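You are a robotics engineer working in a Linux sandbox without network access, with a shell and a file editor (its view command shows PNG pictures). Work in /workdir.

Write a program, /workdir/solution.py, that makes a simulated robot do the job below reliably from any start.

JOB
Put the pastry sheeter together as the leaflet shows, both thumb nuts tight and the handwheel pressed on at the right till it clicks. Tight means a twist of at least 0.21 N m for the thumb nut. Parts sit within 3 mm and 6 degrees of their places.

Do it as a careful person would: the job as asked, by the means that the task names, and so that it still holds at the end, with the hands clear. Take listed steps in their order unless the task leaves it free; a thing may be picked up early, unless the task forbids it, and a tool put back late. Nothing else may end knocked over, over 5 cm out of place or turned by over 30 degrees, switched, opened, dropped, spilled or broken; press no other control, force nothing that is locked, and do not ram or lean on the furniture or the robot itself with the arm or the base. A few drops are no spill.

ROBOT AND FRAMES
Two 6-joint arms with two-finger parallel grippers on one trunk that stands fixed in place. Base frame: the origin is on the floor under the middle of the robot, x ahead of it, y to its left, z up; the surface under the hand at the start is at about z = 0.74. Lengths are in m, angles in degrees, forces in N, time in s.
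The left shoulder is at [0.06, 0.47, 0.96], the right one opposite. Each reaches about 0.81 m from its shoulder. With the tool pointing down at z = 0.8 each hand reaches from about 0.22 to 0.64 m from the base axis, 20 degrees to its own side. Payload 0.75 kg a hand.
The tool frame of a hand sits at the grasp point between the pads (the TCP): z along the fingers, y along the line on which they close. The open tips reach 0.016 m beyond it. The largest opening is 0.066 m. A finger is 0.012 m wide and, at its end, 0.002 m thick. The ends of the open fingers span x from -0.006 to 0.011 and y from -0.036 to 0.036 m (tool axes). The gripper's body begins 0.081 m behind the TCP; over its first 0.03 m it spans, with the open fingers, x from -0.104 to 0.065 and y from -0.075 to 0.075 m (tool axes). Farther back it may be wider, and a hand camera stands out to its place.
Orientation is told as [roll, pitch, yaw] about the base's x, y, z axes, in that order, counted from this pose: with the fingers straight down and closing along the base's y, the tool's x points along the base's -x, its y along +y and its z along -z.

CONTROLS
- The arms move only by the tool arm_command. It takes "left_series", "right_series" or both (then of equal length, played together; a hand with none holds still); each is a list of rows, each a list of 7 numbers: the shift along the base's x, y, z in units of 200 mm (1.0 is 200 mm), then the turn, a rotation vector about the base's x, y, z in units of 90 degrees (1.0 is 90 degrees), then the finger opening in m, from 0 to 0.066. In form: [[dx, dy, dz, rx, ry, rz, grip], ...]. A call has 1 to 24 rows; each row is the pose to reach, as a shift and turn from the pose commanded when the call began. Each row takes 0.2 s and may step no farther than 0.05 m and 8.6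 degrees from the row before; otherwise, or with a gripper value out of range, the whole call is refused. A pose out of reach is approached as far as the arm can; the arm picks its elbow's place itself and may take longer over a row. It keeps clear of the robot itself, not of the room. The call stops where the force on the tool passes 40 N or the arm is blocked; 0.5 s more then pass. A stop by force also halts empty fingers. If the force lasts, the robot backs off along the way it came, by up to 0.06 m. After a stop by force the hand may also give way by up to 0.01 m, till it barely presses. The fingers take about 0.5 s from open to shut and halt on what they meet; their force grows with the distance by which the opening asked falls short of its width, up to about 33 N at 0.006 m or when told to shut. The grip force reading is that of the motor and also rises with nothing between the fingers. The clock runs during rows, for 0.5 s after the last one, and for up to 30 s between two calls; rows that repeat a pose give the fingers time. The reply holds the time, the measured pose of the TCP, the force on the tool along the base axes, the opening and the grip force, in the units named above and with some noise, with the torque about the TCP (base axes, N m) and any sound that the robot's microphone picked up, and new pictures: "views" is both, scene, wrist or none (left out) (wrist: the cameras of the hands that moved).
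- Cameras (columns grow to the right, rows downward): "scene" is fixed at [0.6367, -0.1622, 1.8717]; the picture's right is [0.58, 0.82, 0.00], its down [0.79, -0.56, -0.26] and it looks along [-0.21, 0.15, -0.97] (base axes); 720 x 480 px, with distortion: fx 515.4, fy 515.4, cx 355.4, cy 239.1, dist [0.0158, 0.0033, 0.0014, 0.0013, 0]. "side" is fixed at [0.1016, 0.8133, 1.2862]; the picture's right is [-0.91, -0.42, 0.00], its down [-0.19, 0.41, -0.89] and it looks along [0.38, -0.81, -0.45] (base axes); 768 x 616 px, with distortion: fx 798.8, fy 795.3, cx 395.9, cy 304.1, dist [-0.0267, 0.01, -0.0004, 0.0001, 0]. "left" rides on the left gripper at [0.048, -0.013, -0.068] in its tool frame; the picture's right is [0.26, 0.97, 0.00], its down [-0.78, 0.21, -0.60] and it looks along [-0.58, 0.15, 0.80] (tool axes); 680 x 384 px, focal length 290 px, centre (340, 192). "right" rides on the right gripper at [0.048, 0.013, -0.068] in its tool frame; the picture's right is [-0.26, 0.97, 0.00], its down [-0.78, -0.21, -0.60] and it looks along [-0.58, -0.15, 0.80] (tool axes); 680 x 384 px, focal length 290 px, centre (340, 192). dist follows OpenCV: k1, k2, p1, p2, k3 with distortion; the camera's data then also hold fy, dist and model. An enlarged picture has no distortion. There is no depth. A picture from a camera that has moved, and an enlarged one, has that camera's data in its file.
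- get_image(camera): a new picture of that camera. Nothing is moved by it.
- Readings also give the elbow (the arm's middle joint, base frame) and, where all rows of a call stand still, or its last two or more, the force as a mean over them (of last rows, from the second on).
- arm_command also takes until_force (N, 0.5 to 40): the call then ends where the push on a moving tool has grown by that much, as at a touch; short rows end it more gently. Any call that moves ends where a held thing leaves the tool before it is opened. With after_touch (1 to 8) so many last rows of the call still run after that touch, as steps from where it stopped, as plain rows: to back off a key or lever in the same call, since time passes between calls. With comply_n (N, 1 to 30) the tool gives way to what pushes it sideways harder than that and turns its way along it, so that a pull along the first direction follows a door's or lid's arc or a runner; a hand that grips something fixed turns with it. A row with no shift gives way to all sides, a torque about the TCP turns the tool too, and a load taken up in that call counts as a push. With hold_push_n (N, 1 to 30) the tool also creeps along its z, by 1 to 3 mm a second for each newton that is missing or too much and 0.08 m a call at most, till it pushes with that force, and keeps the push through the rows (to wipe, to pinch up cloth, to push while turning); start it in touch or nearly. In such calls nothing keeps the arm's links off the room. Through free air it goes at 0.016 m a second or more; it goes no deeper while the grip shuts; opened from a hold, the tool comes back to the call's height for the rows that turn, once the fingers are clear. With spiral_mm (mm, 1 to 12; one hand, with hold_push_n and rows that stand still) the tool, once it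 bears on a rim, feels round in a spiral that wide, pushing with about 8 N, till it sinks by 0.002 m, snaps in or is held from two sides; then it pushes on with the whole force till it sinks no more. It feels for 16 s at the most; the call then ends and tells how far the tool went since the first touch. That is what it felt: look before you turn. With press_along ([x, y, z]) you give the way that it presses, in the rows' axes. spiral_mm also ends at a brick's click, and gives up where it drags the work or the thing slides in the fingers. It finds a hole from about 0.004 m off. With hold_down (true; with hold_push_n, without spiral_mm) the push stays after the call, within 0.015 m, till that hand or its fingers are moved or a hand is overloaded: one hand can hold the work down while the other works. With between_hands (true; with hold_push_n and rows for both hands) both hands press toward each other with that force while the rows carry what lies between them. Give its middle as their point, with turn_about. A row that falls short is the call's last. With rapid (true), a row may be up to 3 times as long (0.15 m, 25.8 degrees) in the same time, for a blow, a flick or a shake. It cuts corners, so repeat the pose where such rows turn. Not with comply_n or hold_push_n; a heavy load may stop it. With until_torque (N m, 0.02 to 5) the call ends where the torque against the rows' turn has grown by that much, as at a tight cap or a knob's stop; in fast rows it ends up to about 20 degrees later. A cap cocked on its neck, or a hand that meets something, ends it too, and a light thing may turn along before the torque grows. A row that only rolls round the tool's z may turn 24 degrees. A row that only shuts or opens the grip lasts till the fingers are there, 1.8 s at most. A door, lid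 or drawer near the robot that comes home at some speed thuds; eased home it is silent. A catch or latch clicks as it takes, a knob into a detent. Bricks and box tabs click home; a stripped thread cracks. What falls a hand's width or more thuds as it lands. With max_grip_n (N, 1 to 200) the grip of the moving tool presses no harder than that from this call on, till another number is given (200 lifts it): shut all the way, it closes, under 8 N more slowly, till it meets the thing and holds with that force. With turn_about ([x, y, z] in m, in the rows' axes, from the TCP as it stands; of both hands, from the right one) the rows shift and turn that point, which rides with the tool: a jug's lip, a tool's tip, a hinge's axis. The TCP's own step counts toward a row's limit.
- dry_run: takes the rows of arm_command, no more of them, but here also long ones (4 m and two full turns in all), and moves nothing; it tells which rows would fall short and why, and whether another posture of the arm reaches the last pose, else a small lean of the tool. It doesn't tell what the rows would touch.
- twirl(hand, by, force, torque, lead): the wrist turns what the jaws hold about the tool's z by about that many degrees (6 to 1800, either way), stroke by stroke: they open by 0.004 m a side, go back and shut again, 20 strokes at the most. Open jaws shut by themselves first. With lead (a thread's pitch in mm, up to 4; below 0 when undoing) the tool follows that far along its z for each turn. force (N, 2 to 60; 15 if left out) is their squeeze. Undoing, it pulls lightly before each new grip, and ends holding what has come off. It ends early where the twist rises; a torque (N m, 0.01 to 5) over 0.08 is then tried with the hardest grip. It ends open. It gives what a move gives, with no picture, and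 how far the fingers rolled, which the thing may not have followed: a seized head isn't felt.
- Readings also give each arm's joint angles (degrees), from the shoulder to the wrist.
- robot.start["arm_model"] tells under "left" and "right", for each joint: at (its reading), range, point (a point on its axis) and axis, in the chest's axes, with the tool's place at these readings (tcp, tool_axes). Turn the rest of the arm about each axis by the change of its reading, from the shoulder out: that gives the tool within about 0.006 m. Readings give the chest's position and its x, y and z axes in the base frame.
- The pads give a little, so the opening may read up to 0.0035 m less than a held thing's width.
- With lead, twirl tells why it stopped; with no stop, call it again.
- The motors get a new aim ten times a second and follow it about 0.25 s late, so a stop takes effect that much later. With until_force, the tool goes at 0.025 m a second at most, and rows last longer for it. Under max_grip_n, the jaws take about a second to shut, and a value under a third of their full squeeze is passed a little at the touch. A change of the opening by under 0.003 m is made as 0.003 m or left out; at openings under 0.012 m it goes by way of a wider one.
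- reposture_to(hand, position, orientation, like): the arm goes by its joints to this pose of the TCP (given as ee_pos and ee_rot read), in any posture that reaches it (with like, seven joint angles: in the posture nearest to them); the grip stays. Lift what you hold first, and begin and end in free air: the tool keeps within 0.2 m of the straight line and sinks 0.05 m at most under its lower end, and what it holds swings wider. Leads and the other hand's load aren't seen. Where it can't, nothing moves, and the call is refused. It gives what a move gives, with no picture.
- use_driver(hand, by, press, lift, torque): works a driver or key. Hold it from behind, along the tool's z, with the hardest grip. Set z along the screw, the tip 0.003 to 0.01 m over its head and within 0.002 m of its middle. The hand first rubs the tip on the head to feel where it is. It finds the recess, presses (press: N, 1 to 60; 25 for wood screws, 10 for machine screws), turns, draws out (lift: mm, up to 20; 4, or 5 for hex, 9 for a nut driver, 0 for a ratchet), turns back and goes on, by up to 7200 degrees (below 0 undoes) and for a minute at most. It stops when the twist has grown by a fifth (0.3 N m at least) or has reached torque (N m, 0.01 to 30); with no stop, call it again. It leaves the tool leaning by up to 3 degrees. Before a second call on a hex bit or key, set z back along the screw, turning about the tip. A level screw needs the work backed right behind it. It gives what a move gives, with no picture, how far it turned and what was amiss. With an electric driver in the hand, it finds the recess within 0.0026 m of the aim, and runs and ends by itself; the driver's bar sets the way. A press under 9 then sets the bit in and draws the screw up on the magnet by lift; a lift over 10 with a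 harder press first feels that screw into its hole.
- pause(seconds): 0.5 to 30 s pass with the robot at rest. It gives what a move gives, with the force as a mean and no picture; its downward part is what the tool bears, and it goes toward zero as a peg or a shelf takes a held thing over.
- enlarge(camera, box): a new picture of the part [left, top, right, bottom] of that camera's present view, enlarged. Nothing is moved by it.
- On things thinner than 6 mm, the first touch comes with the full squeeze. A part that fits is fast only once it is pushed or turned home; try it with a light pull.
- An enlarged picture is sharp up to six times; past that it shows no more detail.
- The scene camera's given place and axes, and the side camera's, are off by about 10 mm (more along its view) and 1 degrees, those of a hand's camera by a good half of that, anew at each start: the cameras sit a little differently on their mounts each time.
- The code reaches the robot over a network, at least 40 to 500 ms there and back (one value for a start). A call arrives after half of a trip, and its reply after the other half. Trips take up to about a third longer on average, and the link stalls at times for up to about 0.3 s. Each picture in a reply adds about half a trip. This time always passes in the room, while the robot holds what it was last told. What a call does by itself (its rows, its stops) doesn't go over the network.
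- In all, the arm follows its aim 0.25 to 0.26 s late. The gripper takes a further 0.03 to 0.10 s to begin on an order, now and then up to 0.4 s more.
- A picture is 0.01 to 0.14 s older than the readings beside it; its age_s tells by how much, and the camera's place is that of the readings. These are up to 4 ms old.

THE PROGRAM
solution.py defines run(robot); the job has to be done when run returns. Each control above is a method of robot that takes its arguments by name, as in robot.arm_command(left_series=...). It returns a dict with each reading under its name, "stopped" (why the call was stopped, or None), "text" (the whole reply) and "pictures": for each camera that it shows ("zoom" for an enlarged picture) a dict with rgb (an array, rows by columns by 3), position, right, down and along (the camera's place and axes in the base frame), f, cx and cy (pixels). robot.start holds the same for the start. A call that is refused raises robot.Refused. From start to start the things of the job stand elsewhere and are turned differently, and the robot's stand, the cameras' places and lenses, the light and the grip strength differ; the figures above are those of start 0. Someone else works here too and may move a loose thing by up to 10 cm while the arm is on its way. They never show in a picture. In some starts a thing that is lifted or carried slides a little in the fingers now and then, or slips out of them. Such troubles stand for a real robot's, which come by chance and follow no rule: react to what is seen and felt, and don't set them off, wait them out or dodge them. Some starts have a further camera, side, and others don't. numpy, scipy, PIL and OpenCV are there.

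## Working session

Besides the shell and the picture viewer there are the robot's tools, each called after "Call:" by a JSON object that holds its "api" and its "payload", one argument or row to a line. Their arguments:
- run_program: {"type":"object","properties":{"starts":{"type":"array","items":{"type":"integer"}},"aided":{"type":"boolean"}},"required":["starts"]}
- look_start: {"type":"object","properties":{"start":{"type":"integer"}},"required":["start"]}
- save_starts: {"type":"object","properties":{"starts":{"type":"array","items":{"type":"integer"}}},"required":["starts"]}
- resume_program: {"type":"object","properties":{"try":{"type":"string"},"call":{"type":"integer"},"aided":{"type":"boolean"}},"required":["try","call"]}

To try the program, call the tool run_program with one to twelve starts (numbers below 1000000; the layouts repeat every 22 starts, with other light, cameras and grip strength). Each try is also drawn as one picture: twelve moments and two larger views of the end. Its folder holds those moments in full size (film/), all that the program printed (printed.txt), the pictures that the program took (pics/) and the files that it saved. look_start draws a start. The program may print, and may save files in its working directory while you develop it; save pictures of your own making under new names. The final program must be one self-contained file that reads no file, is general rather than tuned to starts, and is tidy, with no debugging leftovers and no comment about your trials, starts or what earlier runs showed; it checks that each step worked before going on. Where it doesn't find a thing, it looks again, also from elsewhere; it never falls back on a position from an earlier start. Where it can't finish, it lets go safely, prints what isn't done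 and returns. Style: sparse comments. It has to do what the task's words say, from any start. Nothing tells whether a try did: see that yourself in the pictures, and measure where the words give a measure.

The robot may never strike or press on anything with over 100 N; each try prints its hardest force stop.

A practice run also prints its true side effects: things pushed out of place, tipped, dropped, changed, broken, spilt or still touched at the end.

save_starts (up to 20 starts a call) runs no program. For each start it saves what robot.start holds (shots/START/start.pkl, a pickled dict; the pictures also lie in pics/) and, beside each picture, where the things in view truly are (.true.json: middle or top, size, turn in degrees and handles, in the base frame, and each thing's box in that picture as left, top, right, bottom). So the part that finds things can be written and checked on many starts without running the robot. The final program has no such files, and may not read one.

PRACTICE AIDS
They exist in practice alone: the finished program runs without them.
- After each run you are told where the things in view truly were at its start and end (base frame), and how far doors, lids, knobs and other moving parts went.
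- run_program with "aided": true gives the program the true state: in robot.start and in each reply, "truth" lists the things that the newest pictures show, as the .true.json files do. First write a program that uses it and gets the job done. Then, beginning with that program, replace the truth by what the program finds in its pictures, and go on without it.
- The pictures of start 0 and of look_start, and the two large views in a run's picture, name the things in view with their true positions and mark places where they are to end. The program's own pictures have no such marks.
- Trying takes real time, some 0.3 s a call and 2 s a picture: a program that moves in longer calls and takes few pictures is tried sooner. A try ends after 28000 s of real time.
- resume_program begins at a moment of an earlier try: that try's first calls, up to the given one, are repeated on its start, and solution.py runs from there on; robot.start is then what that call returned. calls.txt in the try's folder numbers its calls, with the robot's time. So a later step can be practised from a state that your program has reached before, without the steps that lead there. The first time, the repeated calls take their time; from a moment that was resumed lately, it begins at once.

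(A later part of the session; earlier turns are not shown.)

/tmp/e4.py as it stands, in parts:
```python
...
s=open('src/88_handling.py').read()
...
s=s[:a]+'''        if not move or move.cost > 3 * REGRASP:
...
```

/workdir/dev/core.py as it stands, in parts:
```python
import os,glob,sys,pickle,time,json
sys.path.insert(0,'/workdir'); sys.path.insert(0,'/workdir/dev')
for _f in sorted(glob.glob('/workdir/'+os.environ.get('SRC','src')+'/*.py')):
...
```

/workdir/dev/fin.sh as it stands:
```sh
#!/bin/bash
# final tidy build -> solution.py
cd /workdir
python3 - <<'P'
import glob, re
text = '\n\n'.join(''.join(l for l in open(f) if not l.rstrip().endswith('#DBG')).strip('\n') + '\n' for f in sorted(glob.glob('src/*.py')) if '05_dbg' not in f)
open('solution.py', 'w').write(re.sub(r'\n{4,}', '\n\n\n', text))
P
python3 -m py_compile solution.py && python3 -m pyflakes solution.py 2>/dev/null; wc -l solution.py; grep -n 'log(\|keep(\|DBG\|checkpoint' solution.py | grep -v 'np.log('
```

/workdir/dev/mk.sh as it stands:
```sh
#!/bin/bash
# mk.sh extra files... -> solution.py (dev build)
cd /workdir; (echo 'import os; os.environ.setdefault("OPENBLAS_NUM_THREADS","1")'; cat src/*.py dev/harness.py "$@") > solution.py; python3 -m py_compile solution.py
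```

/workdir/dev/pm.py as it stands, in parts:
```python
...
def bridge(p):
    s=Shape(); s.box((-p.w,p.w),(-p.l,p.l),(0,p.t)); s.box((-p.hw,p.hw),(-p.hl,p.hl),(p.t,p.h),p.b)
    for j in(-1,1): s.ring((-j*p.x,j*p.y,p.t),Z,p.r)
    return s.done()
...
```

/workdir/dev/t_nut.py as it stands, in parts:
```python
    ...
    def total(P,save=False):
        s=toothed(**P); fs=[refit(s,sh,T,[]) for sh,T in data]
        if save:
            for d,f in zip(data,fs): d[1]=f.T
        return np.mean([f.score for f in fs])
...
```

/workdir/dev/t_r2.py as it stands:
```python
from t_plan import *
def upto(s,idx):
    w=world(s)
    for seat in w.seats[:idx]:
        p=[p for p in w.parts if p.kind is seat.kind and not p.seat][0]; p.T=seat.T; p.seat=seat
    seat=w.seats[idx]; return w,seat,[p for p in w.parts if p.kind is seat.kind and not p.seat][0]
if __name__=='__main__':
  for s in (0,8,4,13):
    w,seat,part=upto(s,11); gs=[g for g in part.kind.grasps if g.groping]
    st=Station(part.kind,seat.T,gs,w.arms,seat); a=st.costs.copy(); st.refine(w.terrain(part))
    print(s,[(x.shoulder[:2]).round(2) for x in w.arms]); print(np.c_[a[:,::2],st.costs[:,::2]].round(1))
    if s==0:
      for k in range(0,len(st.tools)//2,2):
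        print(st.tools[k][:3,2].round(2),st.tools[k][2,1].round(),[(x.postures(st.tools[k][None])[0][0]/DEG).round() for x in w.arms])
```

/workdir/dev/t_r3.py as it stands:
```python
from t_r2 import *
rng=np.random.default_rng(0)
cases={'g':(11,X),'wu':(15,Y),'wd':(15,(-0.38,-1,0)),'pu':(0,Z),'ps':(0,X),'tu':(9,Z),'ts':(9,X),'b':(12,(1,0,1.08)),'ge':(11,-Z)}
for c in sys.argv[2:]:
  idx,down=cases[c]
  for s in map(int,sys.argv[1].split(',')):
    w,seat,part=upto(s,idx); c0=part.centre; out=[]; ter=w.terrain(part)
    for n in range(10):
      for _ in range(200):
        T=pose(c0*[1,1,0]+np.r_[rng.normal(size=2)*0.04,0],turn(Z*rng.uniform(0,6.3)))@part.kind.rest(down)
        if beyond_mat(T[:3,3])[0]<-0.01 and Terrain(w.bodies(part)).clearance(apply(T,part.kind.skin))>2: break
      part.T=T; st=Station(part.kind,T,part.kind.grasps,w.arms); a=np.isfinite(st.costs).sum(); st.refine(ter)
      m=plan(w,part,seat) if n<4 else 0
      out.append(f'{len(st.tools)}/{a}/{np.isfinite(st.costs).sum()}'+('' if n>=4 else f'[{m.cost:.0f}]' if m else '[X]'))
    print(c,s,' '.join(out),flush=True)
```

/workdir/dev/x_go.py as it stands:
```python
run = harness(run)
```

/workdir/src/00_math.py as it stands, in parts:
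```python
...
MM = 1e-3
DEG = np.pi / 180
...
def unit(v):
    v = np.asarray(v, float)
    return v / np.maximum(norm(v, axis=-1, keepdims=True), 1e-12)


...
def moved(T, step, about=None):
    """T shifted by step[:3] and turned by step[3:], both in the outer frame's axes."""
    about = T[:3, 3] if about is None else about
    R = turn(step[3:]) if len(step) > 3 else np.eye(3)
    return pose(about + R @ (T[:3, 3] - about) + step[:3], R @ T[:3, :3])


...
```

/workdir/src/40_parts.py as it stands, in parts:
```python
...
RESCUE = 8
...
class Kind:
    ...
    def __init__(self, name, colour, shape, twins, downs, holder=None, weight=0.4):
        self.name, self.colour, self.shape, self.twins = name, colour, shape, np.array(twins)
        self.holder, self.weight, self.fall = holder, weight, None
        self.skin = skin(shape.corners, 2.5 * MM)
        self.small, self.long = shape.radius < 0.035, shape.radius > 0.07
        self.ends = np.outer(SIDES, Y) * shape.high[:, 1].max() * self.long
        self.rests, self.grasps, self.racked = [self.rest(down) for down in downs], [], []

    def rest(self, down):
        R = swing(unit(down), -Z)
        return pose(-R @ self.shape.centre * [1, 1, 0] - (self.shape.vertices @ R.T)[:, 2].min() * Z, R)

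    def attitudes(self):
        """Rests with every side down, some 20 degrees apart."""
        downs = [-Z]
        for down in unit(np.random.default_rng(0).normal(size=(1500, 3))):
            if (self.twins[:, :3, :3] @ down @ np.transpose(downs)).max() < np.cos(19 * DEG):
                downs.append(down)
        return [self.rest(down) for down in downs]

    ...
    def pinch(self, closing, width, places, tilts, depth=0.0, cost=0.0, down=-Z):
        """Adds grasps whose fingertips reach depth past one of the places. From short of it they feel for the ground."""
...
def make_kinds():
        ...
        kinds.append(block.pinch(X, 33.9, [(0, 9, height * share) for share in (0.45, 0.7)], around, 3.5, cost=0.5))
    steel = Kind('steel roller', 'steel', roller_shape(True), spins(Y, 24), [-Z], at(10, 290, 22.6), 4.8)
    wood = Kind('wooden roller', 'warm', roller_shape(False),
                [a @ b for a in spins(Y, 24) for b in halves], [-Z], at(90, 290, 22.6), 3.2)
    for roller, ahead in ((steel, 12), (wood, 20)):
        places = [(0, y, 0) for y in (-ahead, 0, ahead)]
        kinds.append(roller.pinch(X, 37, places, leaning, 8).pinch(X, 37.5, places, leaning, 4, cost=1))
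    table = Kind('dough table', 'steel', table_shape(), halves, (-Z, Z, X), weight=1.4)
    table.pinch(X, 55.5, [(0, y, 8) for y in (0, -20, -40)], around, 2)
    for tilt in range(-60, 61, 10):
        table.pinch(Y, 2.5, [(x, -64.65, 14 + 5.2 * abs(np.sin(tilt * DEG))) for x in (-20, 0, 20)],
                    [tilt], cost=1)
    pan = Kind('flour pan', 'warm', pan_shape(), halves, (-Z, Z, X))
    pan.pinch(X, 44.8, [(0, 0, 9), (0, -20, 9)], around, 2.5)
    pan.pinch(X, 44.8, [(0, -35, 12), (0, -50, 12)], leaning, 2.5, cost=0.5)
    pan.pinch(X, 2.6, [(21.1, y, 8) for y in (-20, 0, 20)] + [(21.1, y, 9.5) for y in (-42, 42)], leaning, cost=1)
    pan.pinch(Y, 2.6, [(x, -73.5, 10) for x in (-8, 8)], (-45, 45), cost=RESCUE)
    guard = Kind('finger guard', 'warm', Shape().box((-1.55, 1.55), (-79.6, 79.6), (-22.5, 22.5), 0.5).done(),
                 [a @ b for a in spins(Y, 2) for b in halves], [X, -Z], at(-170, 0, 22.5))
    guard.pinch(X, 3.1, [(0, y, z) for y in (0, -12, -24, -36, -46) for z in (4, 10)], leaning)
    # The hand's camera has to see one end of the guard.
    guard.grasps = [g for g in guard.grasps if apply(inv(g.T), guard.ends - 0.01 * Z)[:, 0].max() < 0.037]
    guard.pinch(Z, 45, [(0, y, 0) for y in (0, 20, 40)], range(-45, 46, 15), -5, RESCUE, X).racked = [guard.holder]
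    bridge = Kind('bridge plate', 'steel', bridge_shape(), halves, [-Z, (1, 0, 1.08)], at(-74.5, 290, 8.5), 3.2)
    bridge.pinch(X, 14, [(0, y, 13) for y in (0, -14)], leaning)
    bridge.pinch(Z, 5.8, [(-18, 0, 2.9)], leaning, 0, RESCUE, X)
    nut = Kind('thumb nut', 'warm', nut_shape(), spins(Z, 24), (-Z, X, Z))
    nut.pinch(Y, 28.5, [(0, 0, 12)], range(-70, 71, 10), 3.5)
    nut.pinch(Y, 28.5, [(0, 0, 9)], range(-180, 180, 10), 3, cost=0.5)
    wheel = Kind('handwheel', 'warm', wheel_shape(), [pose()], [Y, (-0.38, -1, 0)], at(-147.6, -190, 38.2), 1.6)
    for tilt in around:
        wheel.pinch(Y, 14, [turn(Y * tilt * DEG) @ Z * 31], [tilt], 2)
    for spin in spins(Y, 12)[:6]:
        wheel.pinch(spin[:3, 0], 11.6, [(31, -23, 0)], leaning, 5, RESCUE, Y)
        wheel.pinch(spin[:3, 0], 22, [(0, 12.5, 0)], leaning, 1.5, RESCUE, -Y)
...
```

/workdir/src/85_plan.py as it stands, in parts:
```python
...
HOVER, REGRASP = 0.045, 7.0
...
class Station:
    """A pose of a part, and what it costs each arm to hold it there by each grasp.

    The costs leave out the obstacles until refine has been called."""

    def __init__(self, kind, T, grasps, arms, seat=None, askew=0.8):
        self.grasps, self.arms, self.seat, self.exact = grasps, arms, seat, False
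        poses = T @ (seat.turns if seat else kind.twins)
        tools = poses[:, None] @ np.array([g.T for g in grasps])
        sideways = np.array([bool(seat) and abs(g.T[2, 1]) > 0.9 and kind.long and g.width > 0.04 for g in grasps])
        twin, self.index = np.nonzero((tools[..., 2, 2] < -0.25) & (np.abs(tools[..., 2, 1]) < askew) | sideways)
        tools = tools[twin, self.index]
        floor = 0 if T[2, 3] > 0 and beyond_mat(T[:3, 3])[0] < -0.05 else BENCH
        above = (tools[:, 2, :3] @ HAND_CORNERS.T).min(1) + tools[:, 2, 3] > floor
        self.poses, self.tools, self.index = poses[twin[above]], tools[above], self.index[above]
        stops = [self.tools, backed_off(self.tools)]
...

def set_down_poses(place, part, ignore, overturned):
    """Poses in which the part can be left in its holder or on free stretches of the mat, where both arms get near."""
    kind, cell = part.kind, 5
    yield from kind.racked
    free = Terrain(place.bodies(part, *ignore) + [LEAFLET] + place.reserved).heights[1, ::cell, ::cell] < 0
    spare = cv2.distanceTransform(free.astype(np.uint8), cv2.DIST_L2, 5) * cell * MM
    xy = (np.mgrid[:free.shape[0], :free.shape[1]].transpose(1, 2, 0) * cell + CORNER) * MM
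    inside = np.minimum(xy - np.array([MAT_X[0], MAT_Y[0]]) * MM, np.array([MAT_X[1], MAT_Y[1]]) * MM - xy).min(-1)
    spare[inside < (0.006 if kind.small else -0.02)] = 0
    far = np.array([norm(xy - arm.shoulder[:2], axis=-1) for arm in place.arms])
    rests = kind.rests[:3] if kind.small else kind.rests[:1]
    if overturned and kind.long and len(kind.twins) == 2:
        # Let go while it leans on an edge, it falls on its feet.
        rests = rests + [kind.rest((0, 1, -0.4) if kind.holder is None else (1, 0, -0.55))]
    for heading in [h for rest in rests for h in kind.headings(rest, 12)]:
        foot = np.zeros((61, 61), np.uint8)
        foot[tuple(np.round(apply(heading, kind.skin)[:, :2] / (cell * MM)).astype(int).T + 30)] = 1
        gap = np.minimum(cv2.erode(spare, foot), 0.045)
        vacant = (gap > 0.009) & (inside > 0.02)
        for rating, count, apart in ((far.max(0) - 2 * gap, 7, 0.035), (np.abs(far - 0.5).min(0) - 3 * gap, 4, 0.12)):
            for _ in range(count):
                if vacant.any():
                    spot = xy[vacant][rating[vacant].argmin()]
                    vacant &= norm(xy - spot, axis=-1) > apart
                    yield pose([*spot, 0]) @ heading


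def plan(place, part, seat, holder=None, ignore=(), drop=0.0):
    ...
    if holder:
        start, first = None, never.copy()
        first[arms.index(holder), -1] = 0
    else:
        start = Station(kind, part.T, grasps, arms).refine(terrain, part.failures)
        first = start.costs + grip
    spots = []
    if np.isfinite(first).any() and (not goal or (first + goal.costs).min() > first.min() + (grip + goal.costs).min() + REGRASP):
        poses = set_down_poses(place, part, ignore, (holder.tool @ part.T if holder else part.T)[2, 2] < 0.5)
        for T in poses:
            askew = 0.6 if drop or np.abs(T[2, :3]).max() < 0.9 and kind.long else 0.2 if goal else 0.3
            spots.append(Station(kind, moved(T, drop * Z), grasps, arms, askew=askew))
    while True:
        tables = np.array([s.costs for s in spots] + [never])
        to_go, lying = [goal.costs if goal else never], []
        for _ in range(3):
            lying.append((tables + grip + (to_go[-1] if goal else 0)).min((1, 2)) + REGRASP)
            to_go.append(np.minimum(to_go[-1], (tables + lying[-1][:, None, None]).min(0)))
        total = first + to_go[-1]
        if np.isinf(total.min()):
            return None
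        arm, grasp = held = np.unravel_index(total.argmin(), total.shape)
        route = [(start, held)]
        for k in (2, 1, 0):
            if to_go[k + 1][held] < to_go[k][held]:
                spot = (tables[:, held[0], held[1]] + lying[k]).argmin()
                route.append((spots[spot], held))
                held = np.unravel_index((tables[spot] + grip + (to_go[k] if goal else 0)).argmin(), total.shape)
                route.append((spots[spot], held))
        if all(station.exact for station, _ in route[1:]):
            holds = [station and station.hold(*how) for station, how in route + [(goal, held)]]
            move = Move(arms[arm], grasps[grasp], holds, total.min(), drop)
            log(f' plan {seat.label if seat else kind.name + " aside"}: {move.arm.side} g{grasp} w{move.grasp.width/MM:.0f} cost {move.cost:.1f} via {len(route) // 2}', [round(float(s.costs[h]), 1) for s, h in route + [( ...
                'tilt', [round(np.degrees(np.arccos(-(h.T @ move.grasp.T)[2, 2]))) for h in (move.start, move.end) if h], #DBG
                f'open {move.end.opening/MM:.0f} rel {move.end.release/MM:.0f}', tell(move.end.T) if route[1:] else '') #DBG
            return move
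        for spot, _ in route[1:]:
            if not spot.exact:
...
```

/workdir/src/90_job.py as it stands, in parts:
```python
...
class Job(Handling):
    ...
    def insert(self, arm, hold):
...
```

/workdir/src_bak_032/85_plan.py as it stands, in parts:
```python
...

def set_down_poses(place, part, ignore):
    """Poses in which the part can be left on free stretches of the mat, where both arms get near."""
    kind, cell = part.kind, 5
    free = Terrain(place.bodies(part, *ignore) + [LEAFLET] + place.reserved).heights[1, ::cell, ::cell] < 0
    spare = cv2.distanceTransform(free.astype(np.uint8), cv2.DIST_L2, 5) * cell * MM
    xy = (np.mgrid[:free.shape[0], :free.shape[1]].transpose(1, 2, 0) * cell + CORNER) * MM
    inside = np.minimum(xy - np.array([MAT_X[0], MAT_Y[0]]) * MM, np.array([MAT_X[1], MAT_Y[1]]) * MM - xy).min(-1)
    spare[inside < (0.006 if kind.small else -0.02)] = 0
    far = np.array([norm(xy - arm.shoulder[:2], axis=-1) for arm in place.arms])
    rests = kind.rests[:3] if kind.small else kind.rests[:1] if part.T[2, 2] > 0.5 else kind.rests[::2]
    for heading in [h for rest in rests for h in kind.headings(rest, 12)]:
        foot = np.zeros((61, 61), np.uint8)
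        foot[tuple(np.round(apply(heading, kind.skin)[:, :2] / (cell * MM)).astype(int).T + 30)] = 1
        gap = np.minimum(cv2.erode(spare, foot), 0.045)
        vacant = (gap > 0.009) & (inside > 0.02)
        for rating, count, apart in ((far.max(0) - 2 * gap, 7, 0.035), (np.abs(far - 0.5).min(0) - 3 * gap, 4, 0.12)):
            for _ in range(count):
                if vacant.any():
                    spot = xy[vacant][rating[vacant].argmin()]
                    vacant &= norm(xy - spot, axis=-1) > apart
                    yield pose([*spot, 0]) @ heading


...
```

```bash
cd /workdir; python3 - <<'E'
import sys; sys.path.insert(0,'/workdir/dev'); from ed import sub
sub('85', """    The costs leave out the obstacles until refine has been called.\"\"\"

    def __init__(self, kind, T, grasps, arms, seat=None, askew=0.8):
        self.grasps, self.arms, self.seat, self.exact = grasps, arms, seat, False
""", """    The costs leave out the obstacles until refine has been called. A part that is let go there settles at then.\"\"\"

    def __init__(self, kind, T, grasps, arms, seat=None, askew=0.8, then=None):
        self.grasps, self.arms, self.seat, self.exact, self.then = grasps, arms, seat, False, then or self
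""")
sub('85', """    if overturned and kind.long and len(kind.twins) == 2:
        # Let go while it leans on an edge, it falls on its feet.
        rests = rests + [kind.rest((0, 1, -0.4) if kind.holder is None else (1, 0, -0.55))]
""", "")
sub('85', "def set_down_poses(place, part, ignore, overturned):", "def set_down_poses(place, part, ignore):")
sub('85', """        poses = set_down_poses(place, part, ignore, (holder.tool @ part.T if holder else part.T)[2, 2] < 0.5)
        for T in poses:
            askew = 0.6 if drop or np.abs(T[2, :3]).max() < 0.9 and kind.long else 0.2 if goal else 0.3
            spots.append(Station(kind, moved(T, drop * Z), grasps, arms, askew=askew))
    while True:
        tables = np.array([s.costs for s in spots] + [never])
        to_go, lying = [goal.costs if goal else never], []
        for _ in range(3):
            lying.append((tables + grip + (to_go[-1] if goal else 0)).min((1, 2)) + REGRASP)
            to_go.append(np.minimum(to_go[-1], (tables + lying[-1][:, None, None]).min(0)))
""", """        leans = kind.leans if (holder.tool @ part.T if holder else part.T)[2, 2] < 0.5 else []
        for T in set_down_poses(place, part, ignore):
            level = Station(kind, moved(T, drop * Z), grasps, arms, askew=0.6 if drop else 0.2 if goal else 0.3)
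            spots += [level] + [Station(kind, T @ lean, grasps, arms, askew=0.6, then=level) for lean in leans]
    while True:
        leaving = np.array([s.costs for s in spots] + [never])
        taking = np.array([s.then.costs for s in spots] + [never]) + grip
        to_go, lying = [goal.costs if goal else never], []
        for _ in range(3):
            lying.append((taking + (to_go[-1] if goal else 0)).min((1, 2)) + REGRASP)
            to_go.append(np.minimum(to_go[-1], (leaving + lying[-1][:, None, None]).min(0)))
""")
sub('85', """                spot = (tables[:, held[0], held[1]] + lying[k]).argmin()
                route.append((spots[spot], held))
                held = np.unravel_index((tables[spot] + grip + (to_go[k] if goal else 0)).argmin(), total.shape)
                route.append((spots[spot], held))
""", """                spot = (leaving[:, held[0], held[1]] + lying[k]).argmin()
                route.append((spots[spot], held))
                held = np.unravel_index((taking[spot] + (to_go[k] if goal else 0)).argmin(), total.shape)
                route.append((spots[spot].then, held))
""")
sub('40', "self.rests, self.grasps, self.racked = [self.rest(down) for down in downs], [], []", "self.rests, self.grasps, self.racked, self.leans = [self.rest(down) for down in downs], [], [], []")
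sub('40', """    def attitudes(self):""", """    def lean_on(self, edge, angle):
        \"\"\"Adds the poses, tipped up over an edge of its foot, from which it falls on its feet.\"\"\"
        tipped = self.rest(unit(edge) * np.sin(angle * DEG) - Z * np.cos(angle * DEG))
        self.leans = list(self.twins @ moved(tipped, edge * MM * (1 - np.cos(angle * DEG))))

    def attitudes(self):""")
sub('40', "    bridge.pinch(Z, 5.8, [(-18, 0, 2.9)], leaning, 0, RESCUE, X)\n", "    bridge.pinch(Z, 5.8, [(-18, 0, 2.9)], leaning, 0, RESCUE, X).lean_on(30 * X, 58)\n")
sub('40', "(-45, 45), cost=RESCUE)\n", "(-45, 45), cost=RESCUE).lean_on(75 * Y, 68)\n")
sub('40', "for y in (0, -20, -40)], around, 2)\n", "for y in (0, -20, -40)], around, 2).lean_on(89 * Y, 68)\n")
E
cd dev; time python3 t_r3.py 0,8,2 b pu tu ps ts
```

```text
b 0 14/6/6[22] 18/18/13[22] 14/8/8[23] 18/18/13[22] 18/12/10 18/18/13 18/12/10 14/8/7 14/14/13 14/10/10
b 8 14/10/9[21] 18/12/11[22] 18/14/14[21] 14/8/8[22] 14/10/10 14/8/8 18/12/11 14/10/10 14/10/10 14/7/7
b 2 18/14/14[22] 14/8/8[22] 18/12/10[22] 14/10/10[22] 14/9/8 14/8/8 14/9/9 14/10/9 14/10/8 14/8/8
pu 0 62/31/28[19] 62/31/28[19] 62/31/24[20] 62/31/25[19] 62/31/27 62/31/27 62/20/16 62/31/26 62/31/27 62/31/28
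pu 8 62/30/26[21] 62/31/31[21] 62/31/31[21] 62/31/31[21] 62/31/22 62/31/29 62/31/31 62/31/23 62/31/29 62/31/28
pu 2 62/31/28[19] 62/31/29[19] 62/31/27[19] 62/31/31[15] 62/31/26 62/31/30 62/31/28 62/31/28 62/20/15 62/31/25
tu 0 94/47/43[16] 94/45/41[17] 94/42/42[17] 94/47/47[17] 94/47/42 94/38/38 94/47/37 94/42/42 94/47/35 94/47/42
tu 8 94/47/45[27] 94/26/26[28] 94/47/47[26] 94/36/36[28] 94/26/26 94/29/29 94/47/47 94/47/46 94/47/29 94/42/40
tu 2 94/38/34[21] 94/47/39[21] 94/47/47[20] 94/42/42[20] 94/47/47 94/47/47 94/47/47 94/47/47 94/23/22 94/24/23
ps 0 2/2/0[X] 2/0/0[X] 2/1/1[25] 2/2/1[24] 2/2/2 2/2/0 2/1/1 2/2/1 2/2/1 2/2/1
ps 8 2/0/0[X] 2/1/0[X] 2/1/0[X] 2/2/1[26] 2/1/1 2/2/0 2/2/0 2/0/0 2/1/1 2/2/1
ps 2 2/2/1[24] 2/2/2[23] 2/2/0[X] 2/2/2[23] 2/1/1 2/2/1 2/2/1 2/2/2 2/2/1 2/2/1
ts 0 46/25/17[18] 46/46/21[18] 46/46/41[17] 46/46/41[14] 46/36/6 46/18/16 46/17/12 46/46/30 46/31/16 46/16/13
ts 8 46/45/41[27] 46/12/12[28] 46/27/27[27] 46/12/12[29] 46/13/13 46/43/42 46/32/32 46/23/22 52/24/23 46/46/32
ts 2 46/28/26[19] 52/9/9[22] 46/42/42[19] 46/21/21[21] 46/46/46 46/14/14 46/45/33 46/12/12 52/0/0 46/20/6
real	4m21.057s
user	4m21.267s
sys	0m0.332s
```

```bash
cd /workdir; python3 - <<'E'
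import sys; sys.path.insert(0,'/workdir/dev'); from ed import sub
sub('40', "self.leans = list(self.twins", "self.leans += list(self.twins")
sub('40', "(-45, 45), cost=RESCUE).lean_on(75 * Y, 68)\n", "(-45, 45), cost=RESCUE).lean_on(75 * Y, 68)\n    pan.pinch(Z, 15.9, [(-19, 0, 8)], leaning, 5, RESCUE, X).lean_on(22 * X, 58)\n")
sub('88', "if blind or move.drop:", "if blind or move.drop or part.kind.leans and not part.level:")
E
cd dev; time python3 t_r3.py 0,8 ps; cd ..; dev/mk.sh dev/x_go.py
```

```text
ps 0 20/20/17[21] 20/15/14[21] 20/18/16[21] 20/20/16[21] 20/20/18 20/19/16 20/18/13 20/20/18 20/20/14 20/16/14
ps 8 20/19/16[23] 20/19/17[23] 20/19/18[23] 20/20/18[23] 20/18/14 20/18/15 20/20/16 20/18/16 20/20/17 20/18/16
real	1m29.688s
user	1m30.018s
sys	0m0.196s
```

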